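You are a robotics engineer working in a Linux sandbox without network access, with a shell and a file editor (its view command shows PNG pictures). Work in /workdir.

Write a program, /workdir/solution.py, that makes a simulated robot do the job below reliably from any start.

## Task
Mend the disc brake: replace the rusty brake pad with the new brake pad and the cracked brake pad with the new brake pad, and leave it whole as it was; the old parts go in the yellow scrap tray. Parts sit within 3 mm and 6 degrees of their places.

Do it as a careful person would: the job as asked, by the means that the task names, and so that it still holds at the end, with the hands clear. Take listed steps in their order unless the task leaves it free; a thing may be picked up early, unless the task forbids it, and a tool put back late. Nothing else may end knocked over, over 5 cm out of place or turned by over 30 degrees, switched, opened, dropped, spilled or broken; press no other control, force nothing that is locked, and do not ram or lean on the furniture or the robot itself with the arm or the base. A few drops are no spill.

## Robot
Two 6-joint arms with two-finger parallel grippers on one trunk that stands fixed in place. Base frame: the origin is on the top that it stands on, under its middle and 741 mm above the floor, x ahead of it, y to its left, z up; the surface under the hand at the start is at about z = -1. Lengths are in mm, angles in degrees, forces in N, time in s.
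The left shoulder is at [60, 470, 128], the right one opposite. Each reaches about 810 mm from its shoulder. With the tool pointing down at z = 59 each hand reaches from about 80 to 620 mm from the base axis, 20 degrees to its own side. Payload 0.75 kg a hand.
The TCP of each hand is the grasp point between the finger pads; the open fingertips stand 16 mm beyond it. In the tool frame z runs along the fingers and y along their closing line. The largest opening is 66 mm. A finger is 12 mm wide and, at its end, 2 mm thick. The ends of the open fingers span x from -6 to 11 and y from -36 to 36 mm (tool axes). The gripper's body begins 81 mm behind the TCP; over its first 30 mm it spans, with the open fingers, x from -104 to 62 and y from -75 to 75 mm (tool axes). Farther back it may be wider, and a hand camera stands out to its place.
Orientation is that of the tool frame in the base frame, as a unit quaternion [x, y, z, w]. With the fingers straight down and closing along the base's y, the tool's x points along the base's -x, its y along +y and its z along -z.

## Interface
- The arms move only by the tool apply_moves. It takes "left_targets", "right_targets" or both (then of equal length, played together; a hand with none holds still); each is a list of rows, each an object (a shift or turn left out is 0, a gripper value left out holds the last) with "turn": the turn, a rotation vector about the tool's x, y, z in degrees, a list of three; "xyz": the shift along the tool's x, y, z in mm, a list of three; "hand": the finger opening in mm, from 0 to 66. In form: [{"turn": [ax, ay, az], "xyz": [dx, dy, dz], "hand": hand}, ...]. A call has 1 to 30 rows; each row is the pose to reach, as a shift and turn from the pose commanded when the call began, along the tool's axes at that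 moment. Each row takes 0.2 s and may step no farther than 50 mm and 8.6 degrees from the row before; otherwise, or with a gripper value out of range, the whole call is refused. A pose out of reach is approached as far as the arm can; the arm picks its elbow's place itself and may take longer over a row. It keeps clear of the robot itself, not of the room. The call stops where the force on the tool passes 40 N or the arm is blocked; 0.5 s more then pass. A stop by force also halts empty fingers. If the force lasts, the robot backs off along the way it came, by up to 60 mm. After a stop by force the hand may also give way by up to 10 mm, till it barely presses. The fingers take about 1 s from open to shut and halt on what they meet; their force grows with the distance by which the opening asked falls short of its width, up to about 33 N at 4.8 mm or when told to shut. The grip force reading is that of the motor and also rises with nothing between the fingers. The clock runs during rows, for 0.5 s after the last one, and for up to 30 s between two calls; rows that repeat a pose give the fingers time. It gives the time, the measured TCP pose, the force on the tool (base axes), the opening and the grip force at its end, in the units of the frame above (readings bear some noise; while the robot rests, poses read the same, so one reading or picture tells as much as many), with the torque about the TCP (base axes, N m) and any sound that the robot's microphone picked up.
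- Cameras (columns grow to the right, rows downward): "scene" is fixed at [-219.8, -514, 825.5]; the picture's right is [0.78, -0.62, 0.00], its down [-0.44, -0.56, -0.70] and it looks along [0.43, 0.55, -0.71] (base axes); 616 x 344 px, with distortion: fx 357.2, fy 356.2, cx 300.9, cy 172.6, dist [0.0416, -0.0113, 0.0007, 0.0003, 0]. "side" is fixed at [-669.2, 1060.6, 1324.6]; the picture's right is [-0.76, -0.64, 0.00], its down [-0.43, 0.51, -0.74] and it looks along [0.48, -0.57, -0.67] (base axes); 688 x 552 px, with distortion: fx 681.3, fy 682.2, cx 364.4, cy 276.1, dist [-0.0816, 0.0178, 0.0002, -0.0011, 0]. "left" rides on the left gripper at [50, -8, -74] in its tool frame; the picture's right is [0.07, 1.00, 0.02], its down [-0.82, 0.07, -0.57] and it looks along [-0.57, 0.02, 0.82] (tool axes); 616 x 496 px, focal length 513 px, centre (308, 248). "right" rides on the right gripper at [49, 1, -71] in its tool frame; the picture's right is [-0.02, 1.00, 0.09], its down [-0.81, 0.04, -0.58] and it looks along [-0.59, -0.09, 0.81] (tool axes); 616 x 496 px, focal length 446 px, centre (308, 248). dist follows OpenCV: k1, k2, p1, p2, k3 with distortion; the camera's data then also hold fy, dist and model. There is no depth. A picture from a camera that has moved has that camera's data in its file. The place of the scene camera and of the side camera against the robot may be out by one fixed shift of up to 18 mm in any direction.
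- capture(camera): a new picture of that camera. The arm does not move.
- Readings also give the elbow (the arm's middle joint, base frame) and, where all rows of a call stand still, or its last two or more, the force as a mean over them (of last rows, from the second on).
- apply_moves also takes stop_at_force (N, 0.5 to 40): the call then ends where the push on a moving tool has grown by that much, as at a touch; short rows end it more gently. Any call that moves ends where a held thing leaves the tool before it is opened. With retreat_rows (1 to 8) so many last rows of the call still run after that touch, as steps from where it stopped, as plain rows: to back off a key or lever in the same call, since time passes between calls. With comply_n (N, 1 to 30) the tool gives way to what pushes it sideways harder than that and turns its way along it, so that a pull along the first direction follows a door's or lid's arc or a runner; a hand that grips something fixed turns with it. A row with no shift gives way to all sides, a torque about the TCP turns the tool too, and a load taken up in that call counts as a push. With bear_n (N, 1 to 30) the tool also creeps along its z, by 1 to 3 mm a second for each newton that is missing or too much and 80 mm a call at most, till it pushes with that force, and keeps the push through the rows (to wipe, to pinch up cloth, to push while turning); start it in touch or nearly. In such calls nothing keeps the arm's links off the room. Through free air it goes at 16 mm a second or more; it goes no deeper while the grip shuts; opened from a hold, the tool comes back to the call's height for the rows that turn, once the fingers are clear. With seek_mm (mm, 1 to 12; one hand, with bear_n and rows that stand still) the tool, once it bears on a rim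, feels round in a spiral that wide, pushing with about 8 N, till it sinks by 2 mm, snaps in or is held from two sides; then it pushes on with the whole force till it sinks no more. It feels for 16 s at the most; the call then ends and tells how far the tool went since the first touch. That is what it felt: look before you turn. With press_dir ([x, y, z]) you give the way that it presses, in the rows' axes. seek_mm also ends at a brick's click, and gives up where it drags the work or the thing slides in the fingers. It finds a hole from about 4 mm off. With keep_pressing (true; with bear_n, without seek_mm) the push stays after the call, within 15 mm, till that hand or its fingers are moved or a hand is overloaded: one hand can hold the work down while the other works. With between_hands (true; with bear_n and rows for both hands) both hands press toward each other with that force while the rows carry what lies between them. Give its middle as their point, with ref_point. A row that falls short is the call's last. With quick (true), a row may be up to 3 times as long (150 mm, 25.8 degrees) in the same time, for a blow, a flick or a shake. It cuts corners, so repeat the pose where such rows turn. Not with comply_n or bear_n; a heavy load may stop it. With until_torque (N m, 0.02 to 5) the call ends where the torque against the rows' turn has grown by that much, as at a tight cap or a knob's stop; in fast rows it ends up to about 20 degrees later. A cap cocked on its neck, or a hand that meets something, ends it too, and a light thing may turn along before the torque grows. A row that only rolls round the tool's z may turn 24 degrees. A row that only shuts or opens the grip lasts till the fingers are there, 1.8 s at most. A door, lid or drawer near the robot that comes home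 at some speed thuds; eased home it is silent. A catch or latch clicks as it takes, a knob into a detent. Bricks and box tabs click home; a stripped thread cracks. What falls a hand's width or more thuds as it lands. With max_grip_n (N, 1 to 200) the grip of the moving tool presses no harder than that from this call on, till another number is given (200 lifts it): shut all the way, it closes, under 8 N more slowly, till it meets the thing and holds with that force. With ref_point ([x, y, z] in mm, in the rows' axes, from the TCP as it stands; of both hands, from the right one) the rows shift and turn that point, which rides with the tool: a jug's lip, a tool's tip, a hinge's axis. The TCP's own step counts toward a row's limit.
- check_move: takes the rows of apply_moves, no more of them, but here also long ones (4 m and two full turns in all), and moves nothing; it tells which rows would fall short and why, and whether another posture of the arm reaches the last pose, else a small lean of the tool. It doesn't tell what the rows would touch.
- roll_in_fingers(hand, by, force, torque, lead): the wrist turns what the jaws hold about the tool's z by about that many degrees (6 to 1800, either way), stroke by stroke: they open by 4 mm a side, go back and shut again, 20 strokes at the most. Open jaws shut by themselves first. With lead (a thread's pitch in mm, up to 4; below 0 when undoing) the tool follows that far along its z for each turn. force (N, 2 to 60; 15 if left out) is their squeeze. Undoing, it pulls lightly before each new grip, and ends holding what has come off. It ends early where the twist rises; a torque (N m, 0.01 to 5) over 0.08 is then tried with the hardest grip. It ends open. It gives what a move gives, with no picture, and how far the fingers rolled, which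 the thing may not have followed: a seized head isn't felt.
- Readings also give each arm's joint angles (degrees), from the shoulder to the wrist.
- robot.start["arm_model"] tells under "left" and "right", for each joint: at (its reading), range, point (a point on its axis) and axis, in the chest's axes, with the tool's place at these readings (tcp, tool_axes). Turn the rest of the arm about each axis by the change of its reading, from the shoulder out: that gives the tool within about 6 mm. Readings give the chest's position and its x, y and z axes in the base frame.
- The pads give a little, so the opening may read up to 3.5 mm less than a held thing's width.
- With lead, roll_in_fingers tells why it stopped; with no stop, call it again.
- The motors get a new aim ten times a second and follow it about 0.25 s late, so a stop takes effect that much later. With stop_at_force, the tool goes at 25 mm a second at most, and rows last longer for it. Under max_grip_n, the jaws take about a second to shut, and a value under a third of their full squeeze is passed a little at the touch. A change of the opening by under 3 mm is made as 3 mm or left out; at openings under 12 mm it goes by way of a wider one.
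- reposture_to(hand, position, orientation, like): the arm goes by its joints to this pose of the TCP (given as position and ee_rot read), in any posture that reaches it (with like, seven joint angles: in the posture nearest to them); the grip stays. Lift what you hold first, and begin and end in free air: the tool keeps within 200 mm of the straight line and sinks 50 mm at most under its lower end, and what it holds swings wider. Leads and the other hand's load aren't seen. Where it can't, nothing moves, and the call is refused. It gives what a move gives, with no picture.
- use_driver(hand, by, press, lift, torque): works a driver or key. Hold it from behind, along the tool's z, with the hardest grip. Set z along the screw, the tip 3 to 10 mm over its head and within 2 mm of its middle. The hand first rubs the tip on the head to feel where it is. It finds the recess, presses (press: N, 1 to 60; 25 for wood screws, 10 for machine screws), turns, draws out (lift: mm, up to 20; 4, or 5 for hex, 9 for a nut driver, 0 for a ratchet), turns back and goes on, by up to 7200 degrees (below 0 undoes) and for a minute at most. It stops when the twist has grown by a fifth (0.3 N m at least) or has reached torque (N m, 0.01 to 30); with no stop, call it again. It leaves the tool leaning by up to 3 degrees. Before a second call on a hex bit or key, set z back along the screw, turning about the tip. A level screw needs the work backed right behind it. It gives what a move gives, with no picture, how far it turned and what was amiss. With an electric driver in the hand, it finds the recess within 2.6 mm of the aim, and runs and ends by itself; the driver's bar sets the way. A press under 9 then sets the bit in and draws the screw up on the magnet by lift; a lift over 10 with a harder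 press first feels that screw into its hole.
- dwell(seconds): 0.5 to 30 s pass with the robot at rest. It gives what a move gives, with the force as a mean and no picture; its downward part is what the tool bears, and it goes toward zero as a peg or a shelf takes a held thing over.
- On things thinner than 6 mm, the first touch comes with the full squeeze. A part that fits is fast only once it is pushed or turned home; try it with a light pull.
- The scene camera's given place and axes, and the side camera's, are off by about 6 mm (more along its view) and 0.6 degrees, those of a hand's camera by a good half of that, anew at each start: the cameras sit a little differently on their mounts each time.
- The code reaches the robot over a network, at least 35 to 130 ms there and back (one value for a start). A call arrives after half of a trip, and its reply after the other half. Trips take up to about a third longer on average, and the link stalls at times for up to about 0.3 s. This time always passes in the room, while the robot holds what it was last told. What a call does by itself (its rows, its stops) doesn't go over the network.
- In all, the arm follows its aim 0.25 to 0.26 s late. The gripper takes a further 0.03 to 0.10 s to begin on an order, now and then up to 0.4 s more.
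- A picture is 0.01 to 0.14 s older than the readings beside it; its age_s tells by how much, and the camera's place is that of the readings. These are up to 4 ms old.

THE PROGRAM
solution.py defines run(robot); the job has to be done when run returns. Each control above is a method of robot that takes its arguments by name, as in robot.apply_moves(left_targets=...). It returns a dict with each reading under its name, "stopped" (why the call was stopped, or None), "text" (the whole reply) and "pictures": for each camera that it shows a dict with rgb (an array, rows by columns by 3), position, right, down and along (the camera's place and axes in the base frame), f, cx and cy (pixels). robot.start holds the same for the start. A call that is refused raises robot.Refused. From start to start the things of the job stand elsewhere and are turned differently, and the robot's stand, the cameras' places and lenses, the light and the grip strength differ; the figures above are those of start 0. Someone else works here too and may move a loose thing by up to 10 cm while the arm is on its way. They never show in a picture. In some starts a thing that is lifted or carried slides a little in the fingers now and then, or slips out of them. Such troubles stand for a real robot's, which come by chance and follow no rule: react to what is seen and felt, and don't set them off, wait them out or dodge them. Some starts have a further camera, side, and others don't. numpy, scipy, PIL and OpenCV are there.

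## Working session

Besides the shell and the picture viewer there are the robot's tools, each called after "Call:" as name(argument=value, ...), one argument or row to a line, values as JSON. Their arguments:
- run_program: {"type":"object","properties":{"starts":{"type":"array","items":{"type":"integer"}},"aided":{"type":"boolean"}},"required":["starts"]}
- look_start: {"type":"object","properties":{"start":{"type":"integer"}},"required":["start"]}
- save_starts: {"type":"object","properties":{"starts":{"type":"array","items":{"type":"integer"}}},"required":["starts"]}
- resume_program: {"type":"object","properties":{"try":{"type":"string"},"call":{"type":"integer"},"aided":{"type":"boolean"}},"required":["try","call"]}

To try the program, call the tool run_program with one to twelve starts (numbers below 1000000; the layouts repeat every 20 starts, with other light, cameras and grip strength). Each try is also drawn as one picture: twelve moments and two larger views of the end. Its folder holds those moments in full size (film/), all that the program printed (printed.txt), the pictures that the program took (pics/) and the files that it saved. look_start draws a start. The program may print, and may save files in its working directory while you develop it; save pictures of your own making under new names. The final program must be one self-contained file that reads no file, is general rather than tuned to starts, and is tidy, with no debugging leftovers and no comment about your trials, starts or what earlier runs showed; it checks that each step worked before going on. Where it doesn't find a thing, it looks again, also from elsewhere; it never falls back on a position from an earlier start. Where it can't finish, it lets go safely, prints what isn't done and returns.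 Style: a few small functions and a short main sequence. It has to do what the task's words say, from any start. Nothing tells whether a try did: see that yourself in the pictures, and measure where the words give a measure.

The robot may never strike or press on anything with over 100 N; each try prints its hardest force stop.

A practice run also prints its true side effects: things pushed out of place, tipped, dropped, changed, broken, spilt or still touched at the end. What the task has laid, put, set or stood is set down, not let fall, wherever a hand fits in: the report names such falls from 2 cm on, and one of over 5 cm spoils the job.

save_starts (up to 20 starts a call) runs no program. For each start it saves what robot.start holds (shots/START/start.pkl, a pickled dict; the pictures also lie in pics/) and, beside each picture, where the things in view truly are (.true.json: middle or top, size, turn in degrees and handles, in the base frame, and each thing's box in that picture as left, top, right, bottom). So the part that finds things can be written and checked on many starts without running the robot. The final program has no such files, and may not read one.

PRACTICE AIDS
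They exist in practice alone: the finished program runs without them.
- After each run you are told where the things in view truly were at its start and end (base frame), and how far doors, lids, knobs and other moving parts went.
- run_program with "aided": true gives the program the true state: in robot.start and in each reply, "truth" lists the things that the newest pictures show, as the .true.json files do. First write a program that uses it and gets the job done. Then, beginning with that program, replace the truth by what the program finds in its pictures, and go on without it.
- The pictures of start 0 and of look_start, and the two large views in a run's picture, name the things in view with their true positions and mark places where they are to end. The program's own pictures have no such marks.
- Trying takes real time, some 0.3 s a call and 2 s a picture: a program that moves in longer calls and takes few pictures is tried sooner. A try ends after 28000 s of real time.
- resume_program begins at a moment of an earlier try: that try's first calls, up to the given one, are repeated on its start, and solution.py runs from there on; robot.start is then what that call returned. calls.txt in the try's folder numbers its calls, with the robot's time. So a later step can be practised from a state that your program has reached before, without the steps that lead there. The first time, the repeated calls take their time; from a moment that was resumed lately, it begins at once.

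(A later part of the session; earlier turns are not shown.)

```bash
cd /workdir && cat dev/p4_arm.py dev/p5_find.py dev/p6_hand.py
```

```text
# ---------------------------------------------------------------- the arms

DOWN, UP = rot(y=180), np.array([0, 0, 1.0])
OPEN = 66.0
UPPER_ARM, FOREARM, HAND = (59.55, 300.0), 300.0, 199.8
JOINT_RANGE = np.array([(-170, 170), (-98, 66), (24, 172), (-170, 170), (12, 122), (-170, 170)])
STIFFNESS = np.array([1.3, 4.2, 3.9, 1.2, 1.3, 0.3])  # N m per degree
STICK = np.array([0.05, 0.05, 0.07, 0.12, 0.1, 0.25])  # smaller errors of a joint are left alone


class Trouble(Exception):
    """A step did not work out."""


def aim(x, y, z, heading, tilt):
    """A pose of the tool whose fingers point down, tilted toward a heading, with the camera behind them."""
    return at(x, y, z) @ rot(z=heading) @ rot(y=-tilt) @ DOWN


class Arm:
    """Moves one soft arm. Joint angles are as read; offsets and trim turn them into true poses of the tool."""

    def __init__(self, robot, side):
        self.robot, self.side = robot, side
        self.shoulder = np.add(robot.start["arm_model"][side]["point"][1], np.round(robot.start["chest position"]))
        self.offsets, self.trim = np.zeros(6), at()
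        self.lag = np.outer((-1, 1), (0.3, 0.6, 0.5, 0.2, 0.25, 0.3))  # the command's lead, going back and forth
        self.command = self.read(robot.start)

    def read(self, reply):
        T = at(*reply[self.side + "_position"])
        T[:3, :3] = Rotation.from_quat(reply[self.side + "_ee_rot"]).as_matrix()
        self.q, self.opening = self.inverse(T), reply[self.side + "_grip_width"]
        self.force = np.array(reply[self.side + "_force"])
        return T

    def forward(self, q):
        return (at(*self.shoulder) @ rot(z=q[0]) @ rot(y=q[1]) @ pose((UPPER_ARM[0], 0, UPPER_ARM[1]), (0, q[2], 0))
                @ pose((0, 0, FOREARM), (0, 0, q[3])) @ rot(y=q[4]) @ pose((0, 0, HAND), (0, 0, q[5])))

    def inverse(self, T):
        x, y, z = apply(T, (0, 0, -HAND)) - self.shoulder
        a, b, crook = norm(UPPER_ARM), FOREARM, np.arctan2(*UPPER_ARM)
        d = np.clip(norm((x, y, z)), 10, a + b - 1e-6)
        lift = np.arctan2(np.hypot(x, y), z) - np.arccos((d * d + a * a - b * b) / (2 * a * d)) - crook
        q = np.degrees([np.arctan2(y, x), lift, np.arccos((d * d - a * a - b * b) / (2 * a * b)) + crook])
        R = inv(rot(z=q[0]) @ rot(y=q[1] + q[2])) @ T
        wrist = np.arctan2([R[1, 2], np.hypot(R[0, 2], R[1, 2]), R[2, 1]], [R[0, 2], R[2, 2], -R[2, 0]])
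        return np.r_[q, np.degrees(wrist)]

    def tool(self, q):
        return self.forward(q + self.offsets) @ self.trim

    def joints(self, T):
        return self.inverse(T @ inv(self.trim)) - self.offsets

    @property
    def pose(self):
        return self.tool(self.q)

    def room(self, *poses):
        """The least that any joint has left to its limit at these poses."""
        q = np.array([self.joints(T) for T in poses])
        return min((q - JOINT_RANGE[:, 0]).min(), (JOINT_RANGE[:, 1] - q).min())

    def wind_up(self, q, force):
        """How far the joints' commands must lead for the tool to push with this force."""
        levers = np.array([middle(self.tool(q + 0.1 * e) - self.tool(q)) for e in np.eye(6)]) / np.radians(0.1) / 1000
        return levers @ force / STIFFNESS

    def send(self, path, hand=None):
        """Commands a path of joint angles; False if the robot stopped early."""
        poses = [self.command]
        for q in path:
            last, step = poses[-1], six(inv(poses[-1]) @ self.forward(q))
            n = int(max(norm(step[:3]) / 45, norm(step[3:]) / 8)) + 1
            poses += [last @ unsix(step * k / n) for k in range(1, n + 1)]
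        for first in range(1, len(poses), 20):
            chunk = poses[first:first + 20]
            steps = [six(inv(self.command) @ T).tolist() for T in chunk]
            rows = [{"xyz": s[:3], "turn": s[3:], **({} if hand is None else {"hand": float(hand)})} for s in steps]
            reply = self.robot.apply_moves(**{self.side + "_targets": rows})
            reached = self.read(reply)
            self.command = reached if reply["stopped"] else chunk[-1]
            if reply["stopped"]:
                return False
        return True

    def near(self, q, point):
        """Joint angles within their ranges that put the tool at a point, turned as much like at q as can be."""
        for _ in range(6):
            T = self.tool(q)
            free = q + (self.joints(at(*(point - middle(T))) @ T) - q + 180) % 360 - 180
            q = np.clip(free, *(JOINT_RANGE + (-3, 3)).T)
            if (q == free).all():
                break
        return q

    def glide(self, goal, pace=30.0, via=(), force=None, hand=None, urge=0.0):
        """Goes to a pose along straight lines, with each joint's command led against its friction and a force."""
        points = np.array([middle(self.pose), *via, middle(goal)])
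        marks = np.cumsum(np.r_[0, norm(np.diff(points, axis=0), axis=1)])
        start, turn = self.q, self.near(self.joints(goal), middle(goal)) - self.q
        n = int(max(marks[-1] / pace, abs(turn).max() / 7)) + 1
        path = [self.near(start + turn * t, [np.interp(t * marks[-1], marks, c) for c in points.T]) for t in np.arange(1, n + 1) / n]
        way, commands = np.zeros(6), []
        for before, q in zip([start, *path], path):
            way = np.clip(way + (q - before) / STICK, -1, 1)
            lead = self.lag.mean(0) + way ** 3 * (np.ptp(self.lag, axis=0) / 2 + urge)
            commands.append(q + lead + (0 if force is None else self.wind_up(q, force)))
        went = self.send(commands, hand)
        if went and force is None:
            for j in np.flatnonzero((abs(way) == 1) & ((n > 1) | (way * (self.q - start) > 0.1))):
                miss = np.clip((commands[-1] - self.q)[j] - self.lag[int(way[j] > 0), j], -0.6, 0.6)
                self.lag[:, j] += miss * np.array((0.2, 0.45) if way[j] > 0 else (0.45, 0.2))
            self.lag = np.sort(self.lag, axis=0)
        return went

    def go(self, goal, within=0.7, pace=30.0, via=(), hand=None, point=(0, 0, 0), loose=(0, 0, 0)):
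        """Goes through free air as near to a pose as it can, and corrects until a point of the tool is there.

        An error along the direction loose counts less.
        """
        if self.room(goal) < -3: print('  !! beyond range', self.joints(goal)) #D
        goal, urge, loose = self.tool(self.near(self.joints(goal), middle(goal))), np.zeros(6), np.array(loose)
        for k in range(12):
            before = self.joints(goal) - self.q
            if not self.glide(goal, pace, () if k else via, hand=hand, urge=urge):
                raise Trouble(f"the {self.side} arm was stopped")
            stuck = (abs(before) > STICK) & ((self.joints(goal) - self.q) * np.sign(before) > 0.6 * abs(before))
            urge = np.where(stuck, np.minimum(urge + 0.07, 0.4), 0)
            off = apply(self.pose, point) - apply(goal, point)
            if max(norm(off - 0.6 * loose * (off @ loose)), 0.9 * gap(goal, self.pose)[1]) < within * (1 + 0.06 * k):
                break
        else: print('  !! go left', off, gap(goal, self.pose)[1]) #D

    def travel(self, goal, height=0.0, within=6.0, hand=None):
        """Goes to a pose by rising, crossing at no less than a height, and sinking."""
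        height = max(height, self.pose[2, 3], goal[2, 3])
        self.go(goal, within, 35, [(*T[:2, 3], height) for T in (self.pose, goal)], hand)

    def rest(self, hand=None, rows=1):
        """Stays where it is, with no strain on the joints."""
        self.send([self.q + self.lag.mean(0)] * rows, hand)

    def fingers(self, opening):
        self.rest(opening, 5)

    def shove(self, way, length, most, step=5.0, start=None):
        """Goes along a line against what resists it, with no more force than most; returns how far it got."""
        start = self.pose if start is None else start
        reach = done = middle(self.pose - start) @ way
        stalls = 0
        while done < length - 1 and stalls < 2:
            give = middle(self.tool(self.q + self.wind_up(self.q, way)) - self.pose) @ way
            ahead = min(done + step, length)
            reach = min(max(reach, done) + step, ahead + most * give)
            force = max(reach - ahead, 0) / give
            self.glide(at(*way * ahead) @ start, step / 2 + 0.1, force=way * force)
            gain = middle(self.pose - start) @ way - done
            done += gain
            stalls += force > most - 0.01 and gain < 0.5
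            print('   shove', self.robot.n, round(force, 1), round(done, 1), middle(self.pose - start) - way * done, six(self.pose @ inv(start))[3:], self.force, self.opening) #D
        self.rest()
        return done


# ---------------------------------------------------------------- colours

# least and most hue (degrees), saturation, and brightness against the bench
RED, BLUE = ((-50, 25), (0.45, 1), (0.3, 9)), ((195, 260), (0.35, 1), (0.3, 9))
YELLOW, BRASS = ((35, 70), (0.55, 1), (0.4, 9)), ((30, 70), (0.3, 1), (0.3, 9))
RUST, DARK = ((0, 40), (0.3, 1), (0.1, 9)), ((-60, 300), (0, 0.35), (0, 0.62))


@functools.lru_cache(4)
def coloured(view, colour):
    """The mask of a colour in a view, whose greyish parts give the white balance; screens are left out."""
    rgb = cv2.GaussianBlur(view.rgb.astype(np.float32), (0, 0), 1.0) + 1
    grid = np.mgrid[2:view.size[0]:4, 2:view.size[1]:4].T
    hidden = view.hidden(view.cast(grid, -20), view.screens).reshape(grid.shape[:2]).astype(np.uint8)
    clear = cv2.resize(cv2.dilate(hidden, None), view.size.tolist()) == 0
    grey = rgb[clear & (rgb.min(2) > 0.7 * rgb.max(2))]
    hsv = cv2.cvtColor(rgb / (np.median(grey, axis=0) if len(grey) else 120), cv2.COLOR_RGB2HSV)
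    hsv[..., 0] = (hsv[..., 0] + 60) % 360 - 60
    return cv2.inRange(hsv, *np.array(colour, np.float32).T.copy()) * clear


def overlap(view, part, X, screens):
    """How well the coloured solids of a part at X cover the patch of that colour round it (0 to 1)."""
    corners = view.project(apply(X, part.shape.corners))
    (left, top), (right, bottom) = np.clip([corners.min(0) - 8, corners.max(0) + 8], 0, view.size).astype(int)
    pixels = np.mgrid[left:right:2, top:bottom:2].reshape(2, -1).T
    eye, points = middle(view.pose), view.cast(pixels, -100)
    shares = part.shape.entries(apply(inv(X), eye), apply(inv(X), points))
    expected = (shares.min(0) < 1) & (shares.argmin(0) < part.tinted)
    expected &= ~view.hidden(eye + (points - eye) * shares.min(0, initial=1)[:, None], [*screens, *view.screens])
    seen = coloured(view, part.colour)[pixels[:, 1], pixels[:, 0]] > 0
    return (expected & seen).sum() / ((expected | seen).sum() + 10)


def blobs(view, colour, height, width):
    """The outlines of patches of a colour that are roughly so wide at a height, likeliest first."""
    found = []
    for contour in cv2.findContours(coloured(view, colour), cv2.RETR_EXTERNAL, cv2.CHAIN_APPROX_NONE)[0]:
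        points = view.cast(contour, height)
        size = np.sqrt(cv2.contourArea(points[:, :2].astype(np.float32))) / width
        if 0.3 < size < 2.5 and (abs(points.mean(0)[:2] - (300, 0)) < (330, 620)).all():
            found.append((abs(np.log(size)), points))
    return [points for _, points in sorted(found, key=lambda f: f[0])]


# ---------------------------------------------------------------- hands and parts

class Hand(Arm):
    """An arm with its camera, whose place on the gripper is measured from the fingers' outline."""

    def __init__(self, robot, side):
        super().__init__(robot, side)
        view = View(robot.start["pictures"][side])
        fit = Fit([view], [(finger_shapes(self.opening)[0], at())], self.pose, (2, 2, 4, 0.25, 0.25, 0.25), view.pose).search()
        self.bracket, self.camera = inv(self.pose) @ view.pose, inv(fit.pose) @ view.pose

    def view(self):
        time.sleep(0.3)
        view = View(self.robot.capture(camera=self.side)["pictures"][self.side])
        self.q = self.inverse(view.pose @ inv(self.bracket))
        return self.mounted(view)

    def mounted(self, view):
        view.pose, view.screens = self.pose @ self.camera, [self.screen()]
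        return view

    def screen(self):
        return finger_shapes(self.opening)[1], self.pose

    def bearing(self, point):
        return bearing(point - self.shoulder)

    def look(self, point, distance, dip, heading=None, roll=0.0, height=0.0):
        """Goes to view a point from a heading and dip, or from as near to that dip as the arm can."""
        heading = self.bearing(point) if heading is None else heading
        lens = rot(z=roll) @ at(z=-distance) @ rot(y=25) @ at(*-middle(self.camera))
        poses = [aim(*point, heading, 90 - dip + change) @ lens for change in sorted(range(-20, 50, 4), key=abs)]
        self.travel(max(poses, key=lambda T: min(self.room(T), 2)), height, 12, OPEN)
        return self.view()

    def retire(self):
        """Goes up and to its own side, out of the other hand's way."""
        side = np.sign(self.shoulder[1])
        self.travel(aim(*self.shoulder + (160, -190 * side, 200), -50 * side, 10), within=25)


class Part:
    """A part of the brake. Its frame is the brake's while it sits in the front seat."""

    def __init__(self, name, shape, colour, seat, way, depth, grips, rests):
        self.name, self.shape, self.colour, self.seat = name, shape, colour, seat
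        self.way, self.depth = np.array(way, float), depth  # how it comes out of its seat
        self.grips, self.rests = grips, rests  # (tool pose, width); the ways it can lie
        self.pose, self.seated, self.held = None, False, None
        self.tinted = 2 if name.endswith("pad") else 1
        self.patch, self.size = {"pad pin": ((-52, 0, 9.5), 17), "pad cover": ((0, 0, 20), 62)}.get(name, ((-17.5, 0, 8), 40))
        self.push = {"pad pin": 34, "pad cover": 28}.get(name, 14)

    def centre(self, T=None):
        return apply(self.pose if T is None else T, (self.shape.corners.min(0) + self.shape.corners.max(0)) / 2)

    def lying(self, point, turn):
        """Its pose when it rests on a point, turned so."""
        return at(*(point - np.r_[self.centre(turn)[:2], apply(turn, self.shape.corners)[:, 2].min()])) @ turn


def make_cover(s):
    grips = [(at(z=26 * s) @ aim(0, 0, 0, heading, tilt) @ PINCH, 47.2 * s) for tilt in (25, 35) for heading in (90, -90)]
    return Part("pad cover", cover_shape(s), DARK, at(), UP, 55 * s, grips, [at()])


def make_pin(s):
    grips = [(at(-52 * s, 0, 9.5 * s) @ rot(x=30) @ aim(0, 0, -1.5, 0, 0) @ PINCH, 16.6 * s)]
    return Part("pad pin", pin_shape(s), BRASS, at(), (-1, 0, 0), 73.5 * s, grips, [rot(x=-30)])


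def make_pad(s, name, colour, turn, tilts):
    grips = [(at(-17.5 * s, 0, 41 * s) @ aim(0, 0, 0, heading, tilt) @ PINCH, 4.5 * s) for tilt in tilts for heading in (90, -90)]
    return Part(name, pad_shape(s), colour, rot(z=turn), UP, 40.5 * s, grips, [at()])


PINCH = at(-3.6, 0, -12)
POCKET = Shape([box(70, 70, (-20, 27))], step=100)
```

```bash
cd /workdir && cat dev/p7_job.py dev/dbg.py dev/build.sh dev/log.sh dev/fits.py dev/ed.py dev/util.py dev/show.py
```

```text
# ---------------------------------------------------------------- the job

class Job:
    def __init__(self, robot):
        self.robot, self.left, self.right = robot, Hand(robot, "left"), Hand(robot, "right")
        self.overviews = [View(p) for name, p in robot.start["pictures"].items() if name in ("scene", "side")]
        self.build(at(), 1.0)

    def build(self, brake, s):
        """Sets up the whole brake at a pose and scale."""
        self.brake, self.scale, self.table, self.caliper = brake, s, brake[2, 3] - 136 * s, caliper_shape(s)
        self.cover, self.pin = make_cover(s), make_pin(s)
        self.old = [make_pad(s, "rusty pad", RUST, 0, (35, 45)), make_pad(s, "cracked pad", DARK, 180, (35, 45))]
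        self.new = [make_pad(s, "new rear pad", BLUE, 180, (25, 35)), make_pad(s, "new front pad", BLUE, 0, (25, 35))]
        for part in (self.cover, self.pin, *self.old):
            part.pose, part.seated = brake @ part.seat, True

    def assembly(self, but=None):
        """The caliper and what sits in it, as (shape, pose)."""
        parts = (self.cover, self.pin, *self.old, *self.new)
        return [(self.caliper, self.brake)] + [(p.shape, p.pose) for p in parts if p.seated and p is not but]

    def spots(self, colour, height, width):
        """Where the fixed cameras show a colour."""
        return [points.mean(0) for view in self.overviews for points in blobs(view, colour, height, width)]

    def find_brake(self):
        for spot in [*self.spots(RED, 105, 100)[:2], *[np.array([260, y, 105]) for y in (-30, -130, 70)]]:
            view = self.right.look(spot, 290, 50)
            for points in blobs(view, RED, 115, 100)[:2]:
                guesses = [at(*points.mean(0)[:2], 132) @ rot(z=yaw) for yaw in range(-42, 43, 12)]
                fit = max((Fit([view], self.assembly(), guess, (12, 12, 12, 3, 3, 4)).search(4, 1) for guess in guesses), key=lambda f: f.score)
                if fit.share > 0.55 and fit.count > 400:
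                    return fit.pose
        raise Trouble("the brake was not found")

    def survey(self):
        """Looks at the brake from several sides, and solves for its pose and size and for each arm's errors."""
        self.left.retire()
        rough, hands, sights = self.find_brake(), (self.right, self.left), []
        rough = at(*middle(rough)) @ rot(z=bearing(rough[:, 0]))
        for k, hand in enumerate(hands):
            guess = rough
            for distance, dip, swing, roll in ((270, 40, 0, 0), (200, 35, 25, 0), (210, 60, 0, 75), (210, 60, 0, -75), (200, 25, -25, 0)):
                view = hand.look(middle(rough), distance, dip, hand.bearing(middle(rough)) + swing, roll)
                fit = Fit([view], self.assembly(), guess, (9, 9, 9, 3, 3, 3), hand.pose).search(14, 5)
                if fit.share > 0.55 and fit.count > 400:
                    sights.append((k, hand.q, inv(fit.pose) @ view.pose))
                    guess = fit.pose
            hand.retire()
        if np.bincount([k for k, *_ in sights], minlength=2).min() < 3:
            raise Trouble("the brake was not seen well enough")
        spread = np.r_[np.tile((1.2, 1.2, 1.2, 3, 3, 3, 0.7, 0.7, 0.7, 0.3, 0.3, 0.3), 2), 30, 30, 30, 10, 0.04]

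        def misses(x):
            v = x * spread
            for hand, errors in zip(hands, v[:24].reshape(2, 12)):
                hand.offsets, hand.trim = errors[:6], unsix(errors[6:])
            brake = rough @ pose(v[24:27], (0, 0, v[27]))
            steps = [six(inv(brake @ at(*middle(C) * v[28]) @ C) @ hands[k].tool(q) @ hands[k].camera) for k, q, C in sights]
            return np.r_[(np.array(steps) / (0.7, 0.7, 0.7, 0.15, 0.15, 0.15)).ravel(), x]

        x = least_squares(misses, np.zeros(29), loss="soft_l1", f_scale=2).x
        r = misses(x)
        v = x * spread
        print('survey', v, 'rms', np.sqrt((r[:-29].reshape(-1, 6) ** 2).mean(1))) #D
        self.build(rough @ pose(v[24:27], (0, 0, v[27])), 1 + v[28])
        print('brake', six(self.brake), 's %.4f' % self.scale, 'table', self.table) #D

    def anchor(self, hand, view, screens=()):
        """Corrects a hand's pose, and its view's, by the brake in that view."""
        fit = Fit([view], self.assembly(), at(), (1.5, 1.5, 1.5, 0.4, 0.4, 0.4), hand.pose, screens).refine(widths=(7, 5, 3, 2, 1.2, 0.8))
        if fit.share > 0.45 and fit.count > 150:
            hand.trim = hand.trim @ inv(hand.pose) @ inv(fit.pose) @ hand.pose
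        tell('anchor', fit) #D
        return hand.mounted(view)

    def free_spots(self):
        """Two places on the bench, near the right arm, with nothing round them."""
        centre = np.r_[self.right.shoulder[:2] + (350, 70), self.table]
        view = self.right.look(centre, 420, 75, height=self.table + 280)
        edges = norm(np.gradient(cv2.GaussianBlur(view.smooth, (0, 0), 1.5), axis=(0, 1)), axis=(0, 3)) > 2.5
        edges[[0, -1]] = edges[:, [0, -1]] = True
        clutter = view.cast(np.argwhere(edges | (coloured(view, DARK) > 0))[::7, ::-1], self.table)
        grid = centre + np.array([(x, y, 0) for x in range(-120, 46, 15) for y in range(-120, 151, 15)])
        free, spots = np.array([min(norm(clutter - point, axis=1).min(), 120) for point in grid]), []
        for _ in range(2):
            spots.append(grid[(free - 0.1 * norm(grid - centre, axis=1)).argmax()])
            print('spot', spots[-1], free.max()) #D
            free = np.minimum(free, norm(grid - spots[-1], axis=1))
        return spots

    def recognise(self, view, part, guesses, spread, tries):
        """The best fit of a loose part round some guesses, by its edges and its colour; None if it is poor."""
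        rated = []
        for guess in guesses:
            standing = np.ptp(apply(guess, part.shape.corners)[:, 2]) > 80
            screens = [(POCKET, at(*part.centre(guess)[:2], self.table))] if standing else []
            fit = Fit([view], [(part.shape, at())], guess, spread, screens=screens).search(tries, 1 + tries // 3)
            fit.cover = overlap(view, part, fit.pose, screens)
            rated.append(fit)
        rated.sort(key=lambda f: -max(f.score, 0) * f.cover)
        for f in rated[:1]: tell('recognise', f); print('   ', [(round(f.score), round(f.cover, 2), round(bearing(f.pose[:, 0]))) for f in rated[:6]], part.centre(f.pose)) #D
        return next((fit.pose for fit in rated[:1] if fit.share > 0.55 and fit.cover > 0.45), None)

    def find(self, hand, part, spots):
        """Finds a loose part near one of some spots, and measures it from close by."""
        for spot in spots:
            view = hand.look(spot, 280, 65, height=self.table + 200)
            for points in sorted(blobs(view, part.colour, spot[2], part.size), key=lambda p: norm(p.mean(0) - spot))[:2]:
                view, guesses = hand.look(points.mean(0), 200, 60), []
                for rest in part.rests:
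                    height = apply(part.lying(UP * (self.table + 2), rest), part.patch)[2]
                    for patch in sorted(blobs(view, part.colour, height, part.size), key=lambda p: norm(p.mean(0) - points.mean(0)))[:1]:
                        guesses += [at(*patch.mean(0)) @ rot(z=yaw) @ rest @ inv(at(*part.patch)) for yaw in range(0, 360, 15)]
                found = self.recognise(view, part, guesses, (7, 7, 4, 2, 2, 6), 1)
                if found is not None:
                    part.pose = found
                    return
        raise Trouble(f"the {part.name} was not found")

    def out(self, part, distance):
        """The pose of a part that far out of its seat."""
        return self.brake @ at(*part.way * distance) @ part.seat

    def grasp(self, hand, part, *later):
        """Grips a part in a way that also reaches its later poses."""
        grip, width = max(part.grips, key=lambda g: min(hand.room(*[T @ g[0] for T in (part.pose, *later)]), 6))
        goal = part.pose @ grip
        print('grasp', part.name, 'room', hand.room(*[T @ grip for T in (part.pose, *later)]), hand.joints(goal)) #D
        hand.travel(at(z=30) @ goal, within=2, hand=min(width + 22, OPEN))
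        hand.go(goal, 0.8, 12)
        hand.fingers(0)
        print('  off', six(inv(goal) @ hand.pose), 'opening', hand.opening, width) #D
        if abs(hand.opening - width + 1.2) > 2.6:
            raise Trouble(f"the {part.name} was missed")
        part.held = at(*middle(inv(hand.pose) @ goal) * (1, 0, 1)) @ inv(grip)

    def pull(self, hand, part):
        """Takes a part out of its seat."""
        self.anchor(hand, hand.look(apply(self.brake, (0, 0, 20)), 190, 45, height=self.table + 230))
        self.grasp(hand, part, self.out(part, part.depth + 25))
        hand.shove(self.brake[:3, :3] @ part.way, part.depth + 12, 36)
        part.seated = False
        hand.go(at(z=15) @ hand.pose, 6)

    def let_go(self, hand, part, opening=None, back=None):
        part.pose, part.held = hand.pose @ part.held, None
        hand.fingers(opening or min(hand.opening + 20, OPEN))
        hand.go(at(z=35) @ hand.pose if back is None else back, 8, 12)

    def put(self, hand, part, spot):
        """Sets a part down on the bench."""
        grip = part.rests[0] @ inv(part.held)
        goal = part.lying(spot, rot(z=hand.bearing(spot) - bearing(-grip[:, 0])) @ part.rests[0]) @ inv(part.held)
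        hand.travel(at(z=15) @ goal, within=2)
        hand.shove(-UP, hand.pose[2, 3] - goal[2, 3] + 4, 2)
        self.let_go(hand, part)

    def find_tray(self):
        """The pose of the tray's floor."""
        hand = self.left
        for spot in [*self.spots(YELLOW, 25, 165)[:2], *[np.array([x, 250, 25]) for x in (250, 130, 350)]]:
            for _ in range(3):
                found = blobs(hand.look(spot, 380, 75, height=self.table + 300), YELLOW, self.table + 32, 165)
                if not found:
                    break
                centre, size, yaw = cv2.minAreaRect(found[0][:, :2].astype(np.float32))
                print('tray', centre, size, yaw) #D
                if norm(spot[:2] - centre) < 25 and min(size) > 110:
                    return at(*centre, self.table + 4) @ rot(z=yaw)
                spot = np.r_[centre, spot[2]]
        raise Trouble("the scrap tray was not found")

    def scrap(self, part, side):
        """Lays a pad down in one half of the tray."""
        hand = self.left
        tray = self.find_tray()
        tray = max((tray @ rot(z=yaw) for yaw in range(0, 360, 90)), key=lambda T: T[0, 0])
        self.pull(hand, part)
        goals = []
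        for yaw in (0, 90, 180, 270):
            for face in (0, 180):
                turn = rot(z=bearing(tray[:, 0]) + yaw) @ rot(y=45) @ rot(z=face)
                goals.append(part.lying(apply(tray @ rot(z=yaw % 180) @ at(y=34 * side) @ rot(z=yaw - yaw % 180), (-16, 0, 0)), turn) @ inv(part.held))
        goal = max(goals, key=lambda T: min(hand.room(T, at(z=90) @ T), 20) + 20 * min(T[0, 2], 0))
        print('scrap', goal[:3, 2], hand.joints(goal)) #D
        hand.travel(at(z=90) @ goal)
        hand.go(at(z=8) @ goal, 2)
        hand.shove(-UP, 10, 2)
        self.let_go(hand, part, 50, at(z=15) @ hand.pose @ at(z=-45))

    def sight(self, part, point):
        """Measures the part in the right hand against the brake, from two sides with the left camera."""
        hand, eye, yaw = self.right, self.left, bearing(self.brake[:, 0])
        guess = hand.pose @ part.held
        headings = sorted((yaw - 100, yaw - 48), key=lambda heading: abs(heading - bearing(eye.pose[:, 2])))
        views = [self.anchor(eye, eye.look(point, 230, 18, heading), [hand.screen(), (part.shape, guess)]) for heading in headings]
        fit = Fit(views, [(part.shape, at())], guess, (3, 2, 3, 1.5, 4, 1.5), hand.pose @ inv(PINCH), [hand.screen(), *self.assembly()]).search()
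        if fit.share < 0.45:
            raise Trouble(f"the {part.name} is not seen in the hand")
        part.held = inv(hand.pose) @ fit.pose
        print('  sight', six(inv(self.brake) @ fit.pose @ inv(part.seat))) #D

    def install(self, part, spots):
        hand, way = self.right, self.brake[:3, :3] @ part.way
        self.find(hand, part, spots)
        self.grasp(hand, part, self.out(part, 0), self.out(part, part.depth + 25))
        hand.go(at(z=35) @ hand.pose, 8, 10)
        hand.travel(self.out(part, part.depth + 25) @ inv(part.held), within=3)
        mouth = apply(self.brake, part.way * (55, 0, 0))
        nose = part.centre(at()) - part.way * np.ptp(part.shape.corners @ part.way) / 2
        self.sight(part, mouth)
        for attempt in range(4):
            for k in range(2):
                hand.go(self.out(part, part.depth + 5) @ inv(part.held), 0.5 if k else 1, 10, point=apply(part.held, nose), loose=way)
                if not k:
                    self.sight(part, mouth)
            line = self.out(part, part.depth) @ inv(part.held)
            if hand.shove(-way, 10, 4, 4, line) > 6:
                break
        else:
            raise Trouble(f"the {part.name} does not go in")
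        hand.shove(-way, part.depth + 4, part.push, 5, line)
        self.sight(part, mouth)
        self.let_go(hand, part)
        part.pose, part.seated = self.out(part, 0), True


def main(robot):
    job = Job(robot)
    job.survey()
    spots = job.free_spots()
    for part, spot in zip((job.cover, job.pin), spots):
        job.pull(job.right, part)
        job.put(job.right, part, spot)
    job.right.retire()
    for part, side in zip(job.old, (1, -1)):
        job.scrap(part, side)
    rack = [p for p in job.spots(BLUE, 50, 55) if apply(inv(job.brake), p)[1] < -160 and norm(p - job.right.shoulder) < 520]
    for part in job.new:
        job.install(part, sorted(rack, key=lambda p: -p[0]))
    for part in (job.pin, job.cover):
        job.install(part, [part.centre()])



import pickle, traceback
np.set_printoptions(precision=1, suppress=True, linewidth=250, legacy='1.25')
LOG, FITS = [], []
class Spy:
    def __init__(s, robot): s.r = robot; s.start = robot.start; s.Refused = robot.Refused; s.n = 0; s.last = robot.start
    def __getattr__(s, name):
        def call(**kw):
            r = getattr(s.r, name)(**kw); s.n += 1
            if 'time_s' in r: s.last = r
            e = {k: v for k, v in r.items() if k not in ('pictures', 'text')}
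            extra = {k: v for k, v in e.items() if v and not k.startswith(('left', 'right', 'chest', 'time', 'truth', 'taken'))}
            if extra: print('  !! call', s.n, (e.get('stopped') or '')[:90], e.get('heard') or '', [k for k in extra if not k.startswith(('stopped', 'heard'))] or '')
            if name == 'apply_moves' and 'short' in r['text']: print('  !! call', s.n, r['text'][:400].replace('\n', ' | '))
            LOG.append(dict(n=s.n, name=name, kw=kw, r=e, text=r.get('text')))
            return r
        return call
def tell(what, fit):
    print(SPY.n, what, fit.change * fit.spread, 'share %.2f' % fit.share, fit.count)
    for v in fit.views:
        P, _ = v.outline(fit.parts, fit.pose, fit.screens)
        FITS.append(dict(n=getattr(v, 'n', 0), at=SPY.n, what=what, px=v.project(apply(fit.pose, P)).astype(np.float32), share=fit.share, X=fit.pose, cam=v.pose))
_search, _view = Fit.search, Hand.view
def _s(*a, **k):
    fit = _search(*a, **k); name = traceback.extract_stack(limit=2)[0].name
    if name not in ('recognise', '<genexpr>', '__init__'): tell(name, fit)
    return fit
Fit.search = _s
def _v(self):
    v = _view(self); v.n = SPY.n; return v
Hand.view = _v
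def run(robot):
    global SPY
    SPY = Spy(robot); t = time.process_time()
    try: main(SPY)
    except Exception: print(traceback.format_exc())
    print('END calls', SPY.n, 'time', SPY.last['time_s'], 'cpu', round(time.process_time() - t))
    pickle.dump((LOG, FITS), open('log.pkl', 'wb'))
    print(' ' * 3000)
cd /workdir; cat dev/p[1-9]_*.py dev/dbg.py > solution.py; python3 -m py_compile solution.py && wc -l solution.py
# log.sh run[.start] [grep pattern] [from pattern]
cd /workdir; r=${1%%.*}; s=${1#*.}; [ "$s" = "$1" ] && s='*'
for d in runs/$(printf %03d $r)_start$s; do echo $d; sed -n "/${3:-.}/,\$p" $d/printed.txt | grep -v -e '^ *[~^]*$' -e '^ *File' -e Traceback -e 'try: main' | grep -E -e "${2:-.}" | sed 's/  */ /g; s/\[ /[/g; s/\. / /g; s/ \]/]/g' | awk '/^ shove/{printf "%s/%s ", $3,$4; s=1; next} {if(s)print ""; s=0; print substr($0,1,220)}'; done
import sys;sys.path.insert(0,'dev')
from util import *
# fits.py run cols scale [what or picture numbers...]   (scale>1.4: crops round the fit)
d=rundir(sys.argv[1]);k=float(sys.argv[3]);sel=sys.argv[4:]
L,F=pickle.load(open(d+'/log.pkl','rb'));ims=[];lab=[]
files=dict(zip([e['n'] for e in L if e['name']=='capture'],sorted((f for f in glob.glob(d+'/pics/*.png') if '/000_' not in f),key=lambda f:int(f.split('/')[-1].split('_')[0]))))
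for f in F:
    if not f['n'] or (sel and f['what'] not in sel and str(f['n']) not in sel):continue
    im=cv2.imread(files[f['n']])[...,::-1]
    im=cv2.resize(im,None,fx=k,fy=k,interpolation=cv2.INTER_AREA if k<1 else cv2.INTER_CUBIC).copy()
    px=(f['px']+.5)*k-.5
    for u,v in px: cv2.circle(im,(int(round(u)),int(round(v))),0,(0,255,0),-1)
    if k>1.4 and len(px):
        c=np.clip(px.mean(0),200,np.array(im.shape[1::-1])-200).astype(int);im=im[c[1]-200:c[1]+200,c[0]-200:c[0]+200]
    ims.append(im);lab.append(f"{f['n']} {f['what']} {f['share']:.2f}")
tile(ims,cols=int(sys.argv[2]),labels=lab)
import glob
def sub(n,*pairs):
    f=glob.glob(f'/workdir/dev/p{n}_*.py')[0] if isinstance(n,int) else '/workdir/dev/'+n
    t=open(f).read()
    for a,b in zip(pairs[::2],pairs[1::2]):
        if '…' in a:
            x,y=a.split('…');assert t.count(x)==1,(t.count(x),x);i=t.index(x);j=t.index(y,i+len(x)) if y else len(t);t=t[:i]+b+t[j:]
        else:
            assert a in t,a;t=t.replace(a,b)
    open(f,'w').write(t)
import numpy as np,cv2,pickle
np.set_printoptions(precision=2,suppress=True,linewidth=170)
def tile(ims,out='pics/a.png',cols=3,k=1.0,gamma=.7,labels=None):
    ims=[cv2.resize((255*(i/255.)**gamma).astype(np.uint8),None,fx=k,fy=k,interpolation=cv2.INTER_AREA if k<1 else cv2.INTER_CUBIC) for i in ims]
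    h=max(i.shape[0] for i in ims);w=max(i.shape[1] for i in ims)
    W=np.zeros((h*-(-len(ims)//cols),w*cols,3),np.uint8)
    for n,i in enumerate(ims):
        cv2.putText(i,str(labels[n] if labels else n),(3,13),0,.45,(255,255,0),1)
        W[n//cols*h:n//cols*h+i.shape[0],n%cols*w:n%cols*w+i.shape[1]]=i
    cv2.imwrite(out,W[...,::-1])
import glob,os
def load(n=3):
    g={}
    for f in sorted(glob.glob('/workdir/dev/p[0-9]_*.py'))[:n]: exec(compile(open(f).read(),f,'exec'),g)
    return g
def draw(view,items,k=1,crop=None,gamma=1):
    im=(255*(view.rgb/255.)**gamma).astype(np.uint8)
    im=cv2.resize(im,None,fx=k,fy=k,interpolation=cv2.INTER_CUBIC)
    for n,(parts,X,scr) in enumerate(items):
        P,_=view.outline(parts,X,scr)
        for u,v in (view.project(P@X[:3,:3].T+X[:3,3])+.5)*k-.5:
            cv2.circle(im,(int(round(u)),int(round(v))),0 if k<1.9 else 1,[(0,255,0),(0,255,255),(255,255,0),(255,0,255)][n%4],-1)
    if crop: im=im[int(crop[1]*k):int(crop[3]*k),int(crop[0]*k):int(crop[2]*k)]
    return im
def mk(p,R):
    T=np.eye(4);T[:3,:3]=R;T[:3,3]=p;return T
def picfile(f):
    import json
    d=json.load(open(f[:-4]+'.json'));d['rgb']=cv2.imread(f)[...,::-1];return d
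def bundle(g,items,keys,widths=(5,4,3,2,1.5,1,1,.8),prior=2.0):
    """items: (fit, builder). adjusts g['D'][keys] and the fits."""
    D=g['D'];ap=g['apply'];cache={}
    for width in widths:
        H=np.eye(len(keys))/prior**2;b=np.zeros(len(keys));back=[];cache={}
        for f,build in items:
            if build not in cache:
                base=build();ds=[]
                for k in keys:
                    D[k]+=.01;ds.append([(ap(T,s.corners)-ap(T0,s0.corners))/.01 for (s,T),(s0,T0) in zip(build(),base)]);D[k]-=.01
                cache[build]=base,ds
            f.parts,ds=cache[build];v=f.views[0];X=f.pose
            P,W=v.outline(f.parts,X,f.screens);ids=v.ids
            if len(P)<10: back.append(None);continue
            n=v.normals(X,P,W);px,sl=f.slopes(v,f.change,P);A=np.einsum('nc,nck->nk',n,sl)
            C=np.zeros((len(P),len(keys)))
            for kk in range(len(keys)):
                dP=np.zeros_like(P)
                for m,(s,T) in enumerate(f.parts):
                    sel=ids[:,0]==m;ijt=s.ijt[ids[sel,1]];d=ds[kk][m]
                    dP[sel]=d[ijt[:,0].astype(int)]*(1-ijt[:,2:])+d[ijt[:,1].astype(int)]*ijt[:,2:]
                C[:,kk]=((v.project(ap(X,P+.01*dP))-px)*n).sum(1)/.01
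            where,clear=v.crossings(px,n,int(3*width+2));pull=clear*np.exp(-.5*(where/width)**2)
            w=pull.max(1)/(1+width**2);r=(pull*where).sum(1)/(pull.sum(1)+1e-9)
            AA=A.T@(A*w[:,None])+np.eye(6);AC=A.T@(C*w[:,None]);Ar=A.T@(w*r)-f.change
            H+=C.T@(C*w[:,None])-AC.T@np.linalg.solve(AA,AC);b+=C.T@(w*r)-AC.T@np.linalg.solve(AA,Ar);back.append((AA,AC,Ar))
            f.share=(pull.max(1)>.2).mean()
        d=np.linalg.solve(H,b)
        for k,x in zip(keys,d):D[k]+=x
        for (f,_),bk in zip(items,back):
            if bk: f.change=f.change+np.linalg.solve(bk[0],bk[2]-bk[1]@d)
    print(', '.join(f'{k}={D[k]:.2f}(±{s:.2f})' for k,s in zip(keys,np.sqrt(np.diag(np.linalg.inv(H))))))
def setD(D,keys):
    import re
    t=open('/workdir/dev/p2_shapes.py').read();a=t.index('D = dict(');b=t.index('\n\n',a);blk=t[a:b]
    for k in keys: blk=re.sub(r'(?<![a-z0-9])'+k+r'=[-0-9.]+',f'{k}={D[k]:.2f}',blk)
    open('/workdir/dev/p2_shapes.py','w').write(t[:a]+blk+t[b:])
def rundir(a):
    r,_,s=a.partition('.');return glob.glob(f'/workdir/runs/{int(r):03d}_start{s or "*"}')[0]
def picfiles(d,L):
    return dict(zip([e['n'] for e in L if e['name']=='capture'],sorted((f for f in glob.glob(d+'/pics/*.png') if '/000_' not in f),key=lambda f:int(f.split('/')[-1].split('_')[0]))))
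import sys;sys.path.insert(0,'dev')
from util import *
# show.py run cols scale pics...
d=rundir(sys.argv[1])
tile([picfile(glob.glob(f'{d}/pics/{int(i):03d}_*.png')[0])['rgb'] for i in sys.argv[4:]],cols=int(sys.argv[2]),k=float(sys.argv[3]),labels=sys.argv[4:])
```

Call:
run_program(
  starts=[7,19],
  aided=true,
)

```text
start 7: the program ran to its end; ended at 468 s after 369 calls; force stops 0; side effects: brake pin is still touched; picture: runs/012_start7/film.png
truly, at the start (base frame, mm): new brake pad middle [160.0, -284.0, 54.0], turned -92.0 degrees; new brake pad middle [218.0, -286.0, 54.0], turned -92.0 degrees; pad pin middle [209.0, -26.0, 145.0], turned -92.0 degrees; pad cover middle [220.0, -26.0, 152.0], turned -92.0 degrees; rusty brake pad middle [207.0, -26.0, 142.0], turned -92.0 degrees; cracked brake pad middle [232.0, -27.0, 142.0], turned 88.0 degrees; yellow scrap tray top [205.0, 268.0, 3.0], turned -84.0 degrees; scrap tray middle [205.0, 268.0, 16.0], turned -84.0 degrees; leaflet middle [589.0, 263.0, 127.0], turned -87.0 degrees; brake cleaner can middle [674.0, 579.0, 99.0], turned -115.0 degrees
truly, at the end (base frame, mm): new brake pad middle [207.0, -26.0, 142.0], turned -93.0 degrees; new brake pad middle [232.0, -26.0, 142.0], turned 87.0 degrees; pad pin middle [178.0, -24.0, 145.0], turned -93.0 degrees; pad cover middle [410.0, -405.0, 16.0], turned -170.0 degrees; rusty brake pad middle [171.0, 270.0, 10.0], turned 5.0 degrees; cracked brake pad middle [243.0, 280.0, 10.0], turned -173.0 degrees; yellow scrap tray top [205.0, 268.0, 3.0], turned -84.0 degrees; scrap tray middle [205.0, 268.0, 16.0], turned -84.0 degrees; leaflet middle [589.0, 263.0, 127.0], turned -87.0 degrees

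start 19: the program ran to its end; ended at 681 s after 524 calls; force stops 0; side effects: none; picture: runs/012_start19/film.png
truly, at the start (base frame, mm): new brake pad middle [277.0, -258.0, 46.0], turned -90.0 degrees; new brake pad middle [333.0, -258.0, 46.0], turned -90.0 degrees; pad pin middle [314.0, 2.0, 134.0], turned -90.0 degrees; pad cover middle [325.0, 2.0, 141.0], turned -90.0 degrees; rusty brake pad middle [312.0, 2.0, 132.0], turned -90.0 degrees; cracked brake pad middle [337.0, 2.0, 132.0], turned 90.0 degrees; yellow scrap tray top [295.0, 290.0, -4.0], turned -95.0 degrees; scrap tray middle [295.0, 290.0, 10.0], turned -95.0 degrees; leaflet middle [588.0, 281.0, 132.0], turned -98.0 degrees
truly, at the end (base frame, mm): new brake pad middle [313.0, 3.0, 132.0], turned -90.0 degrees; new brake pad middle [337.0, 2.0, 132.0], turned 90.0 degrees; pad pin middle [303.0, 3.0, 134.0], turned -90.0 degrees; pad cover middle [324.0, 2.0, 142.0], turned 90.0 degrees; rusty brake pad middle [263.0, 302.0, 3.0], turned -5.0 degrees; cracked brake pad middle [327.0, 286.0, 3.0], turned 175.0 degrees; yellow scrap tray top [295.0, 285.0, -4.0], turned -94.0 degrees; scrap tray middle [295.0, 285.0, 10.0], turned -94.0 degrees; leaflet middle [588.0, 281.0, 132.0], turned -98.0 degrees
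```

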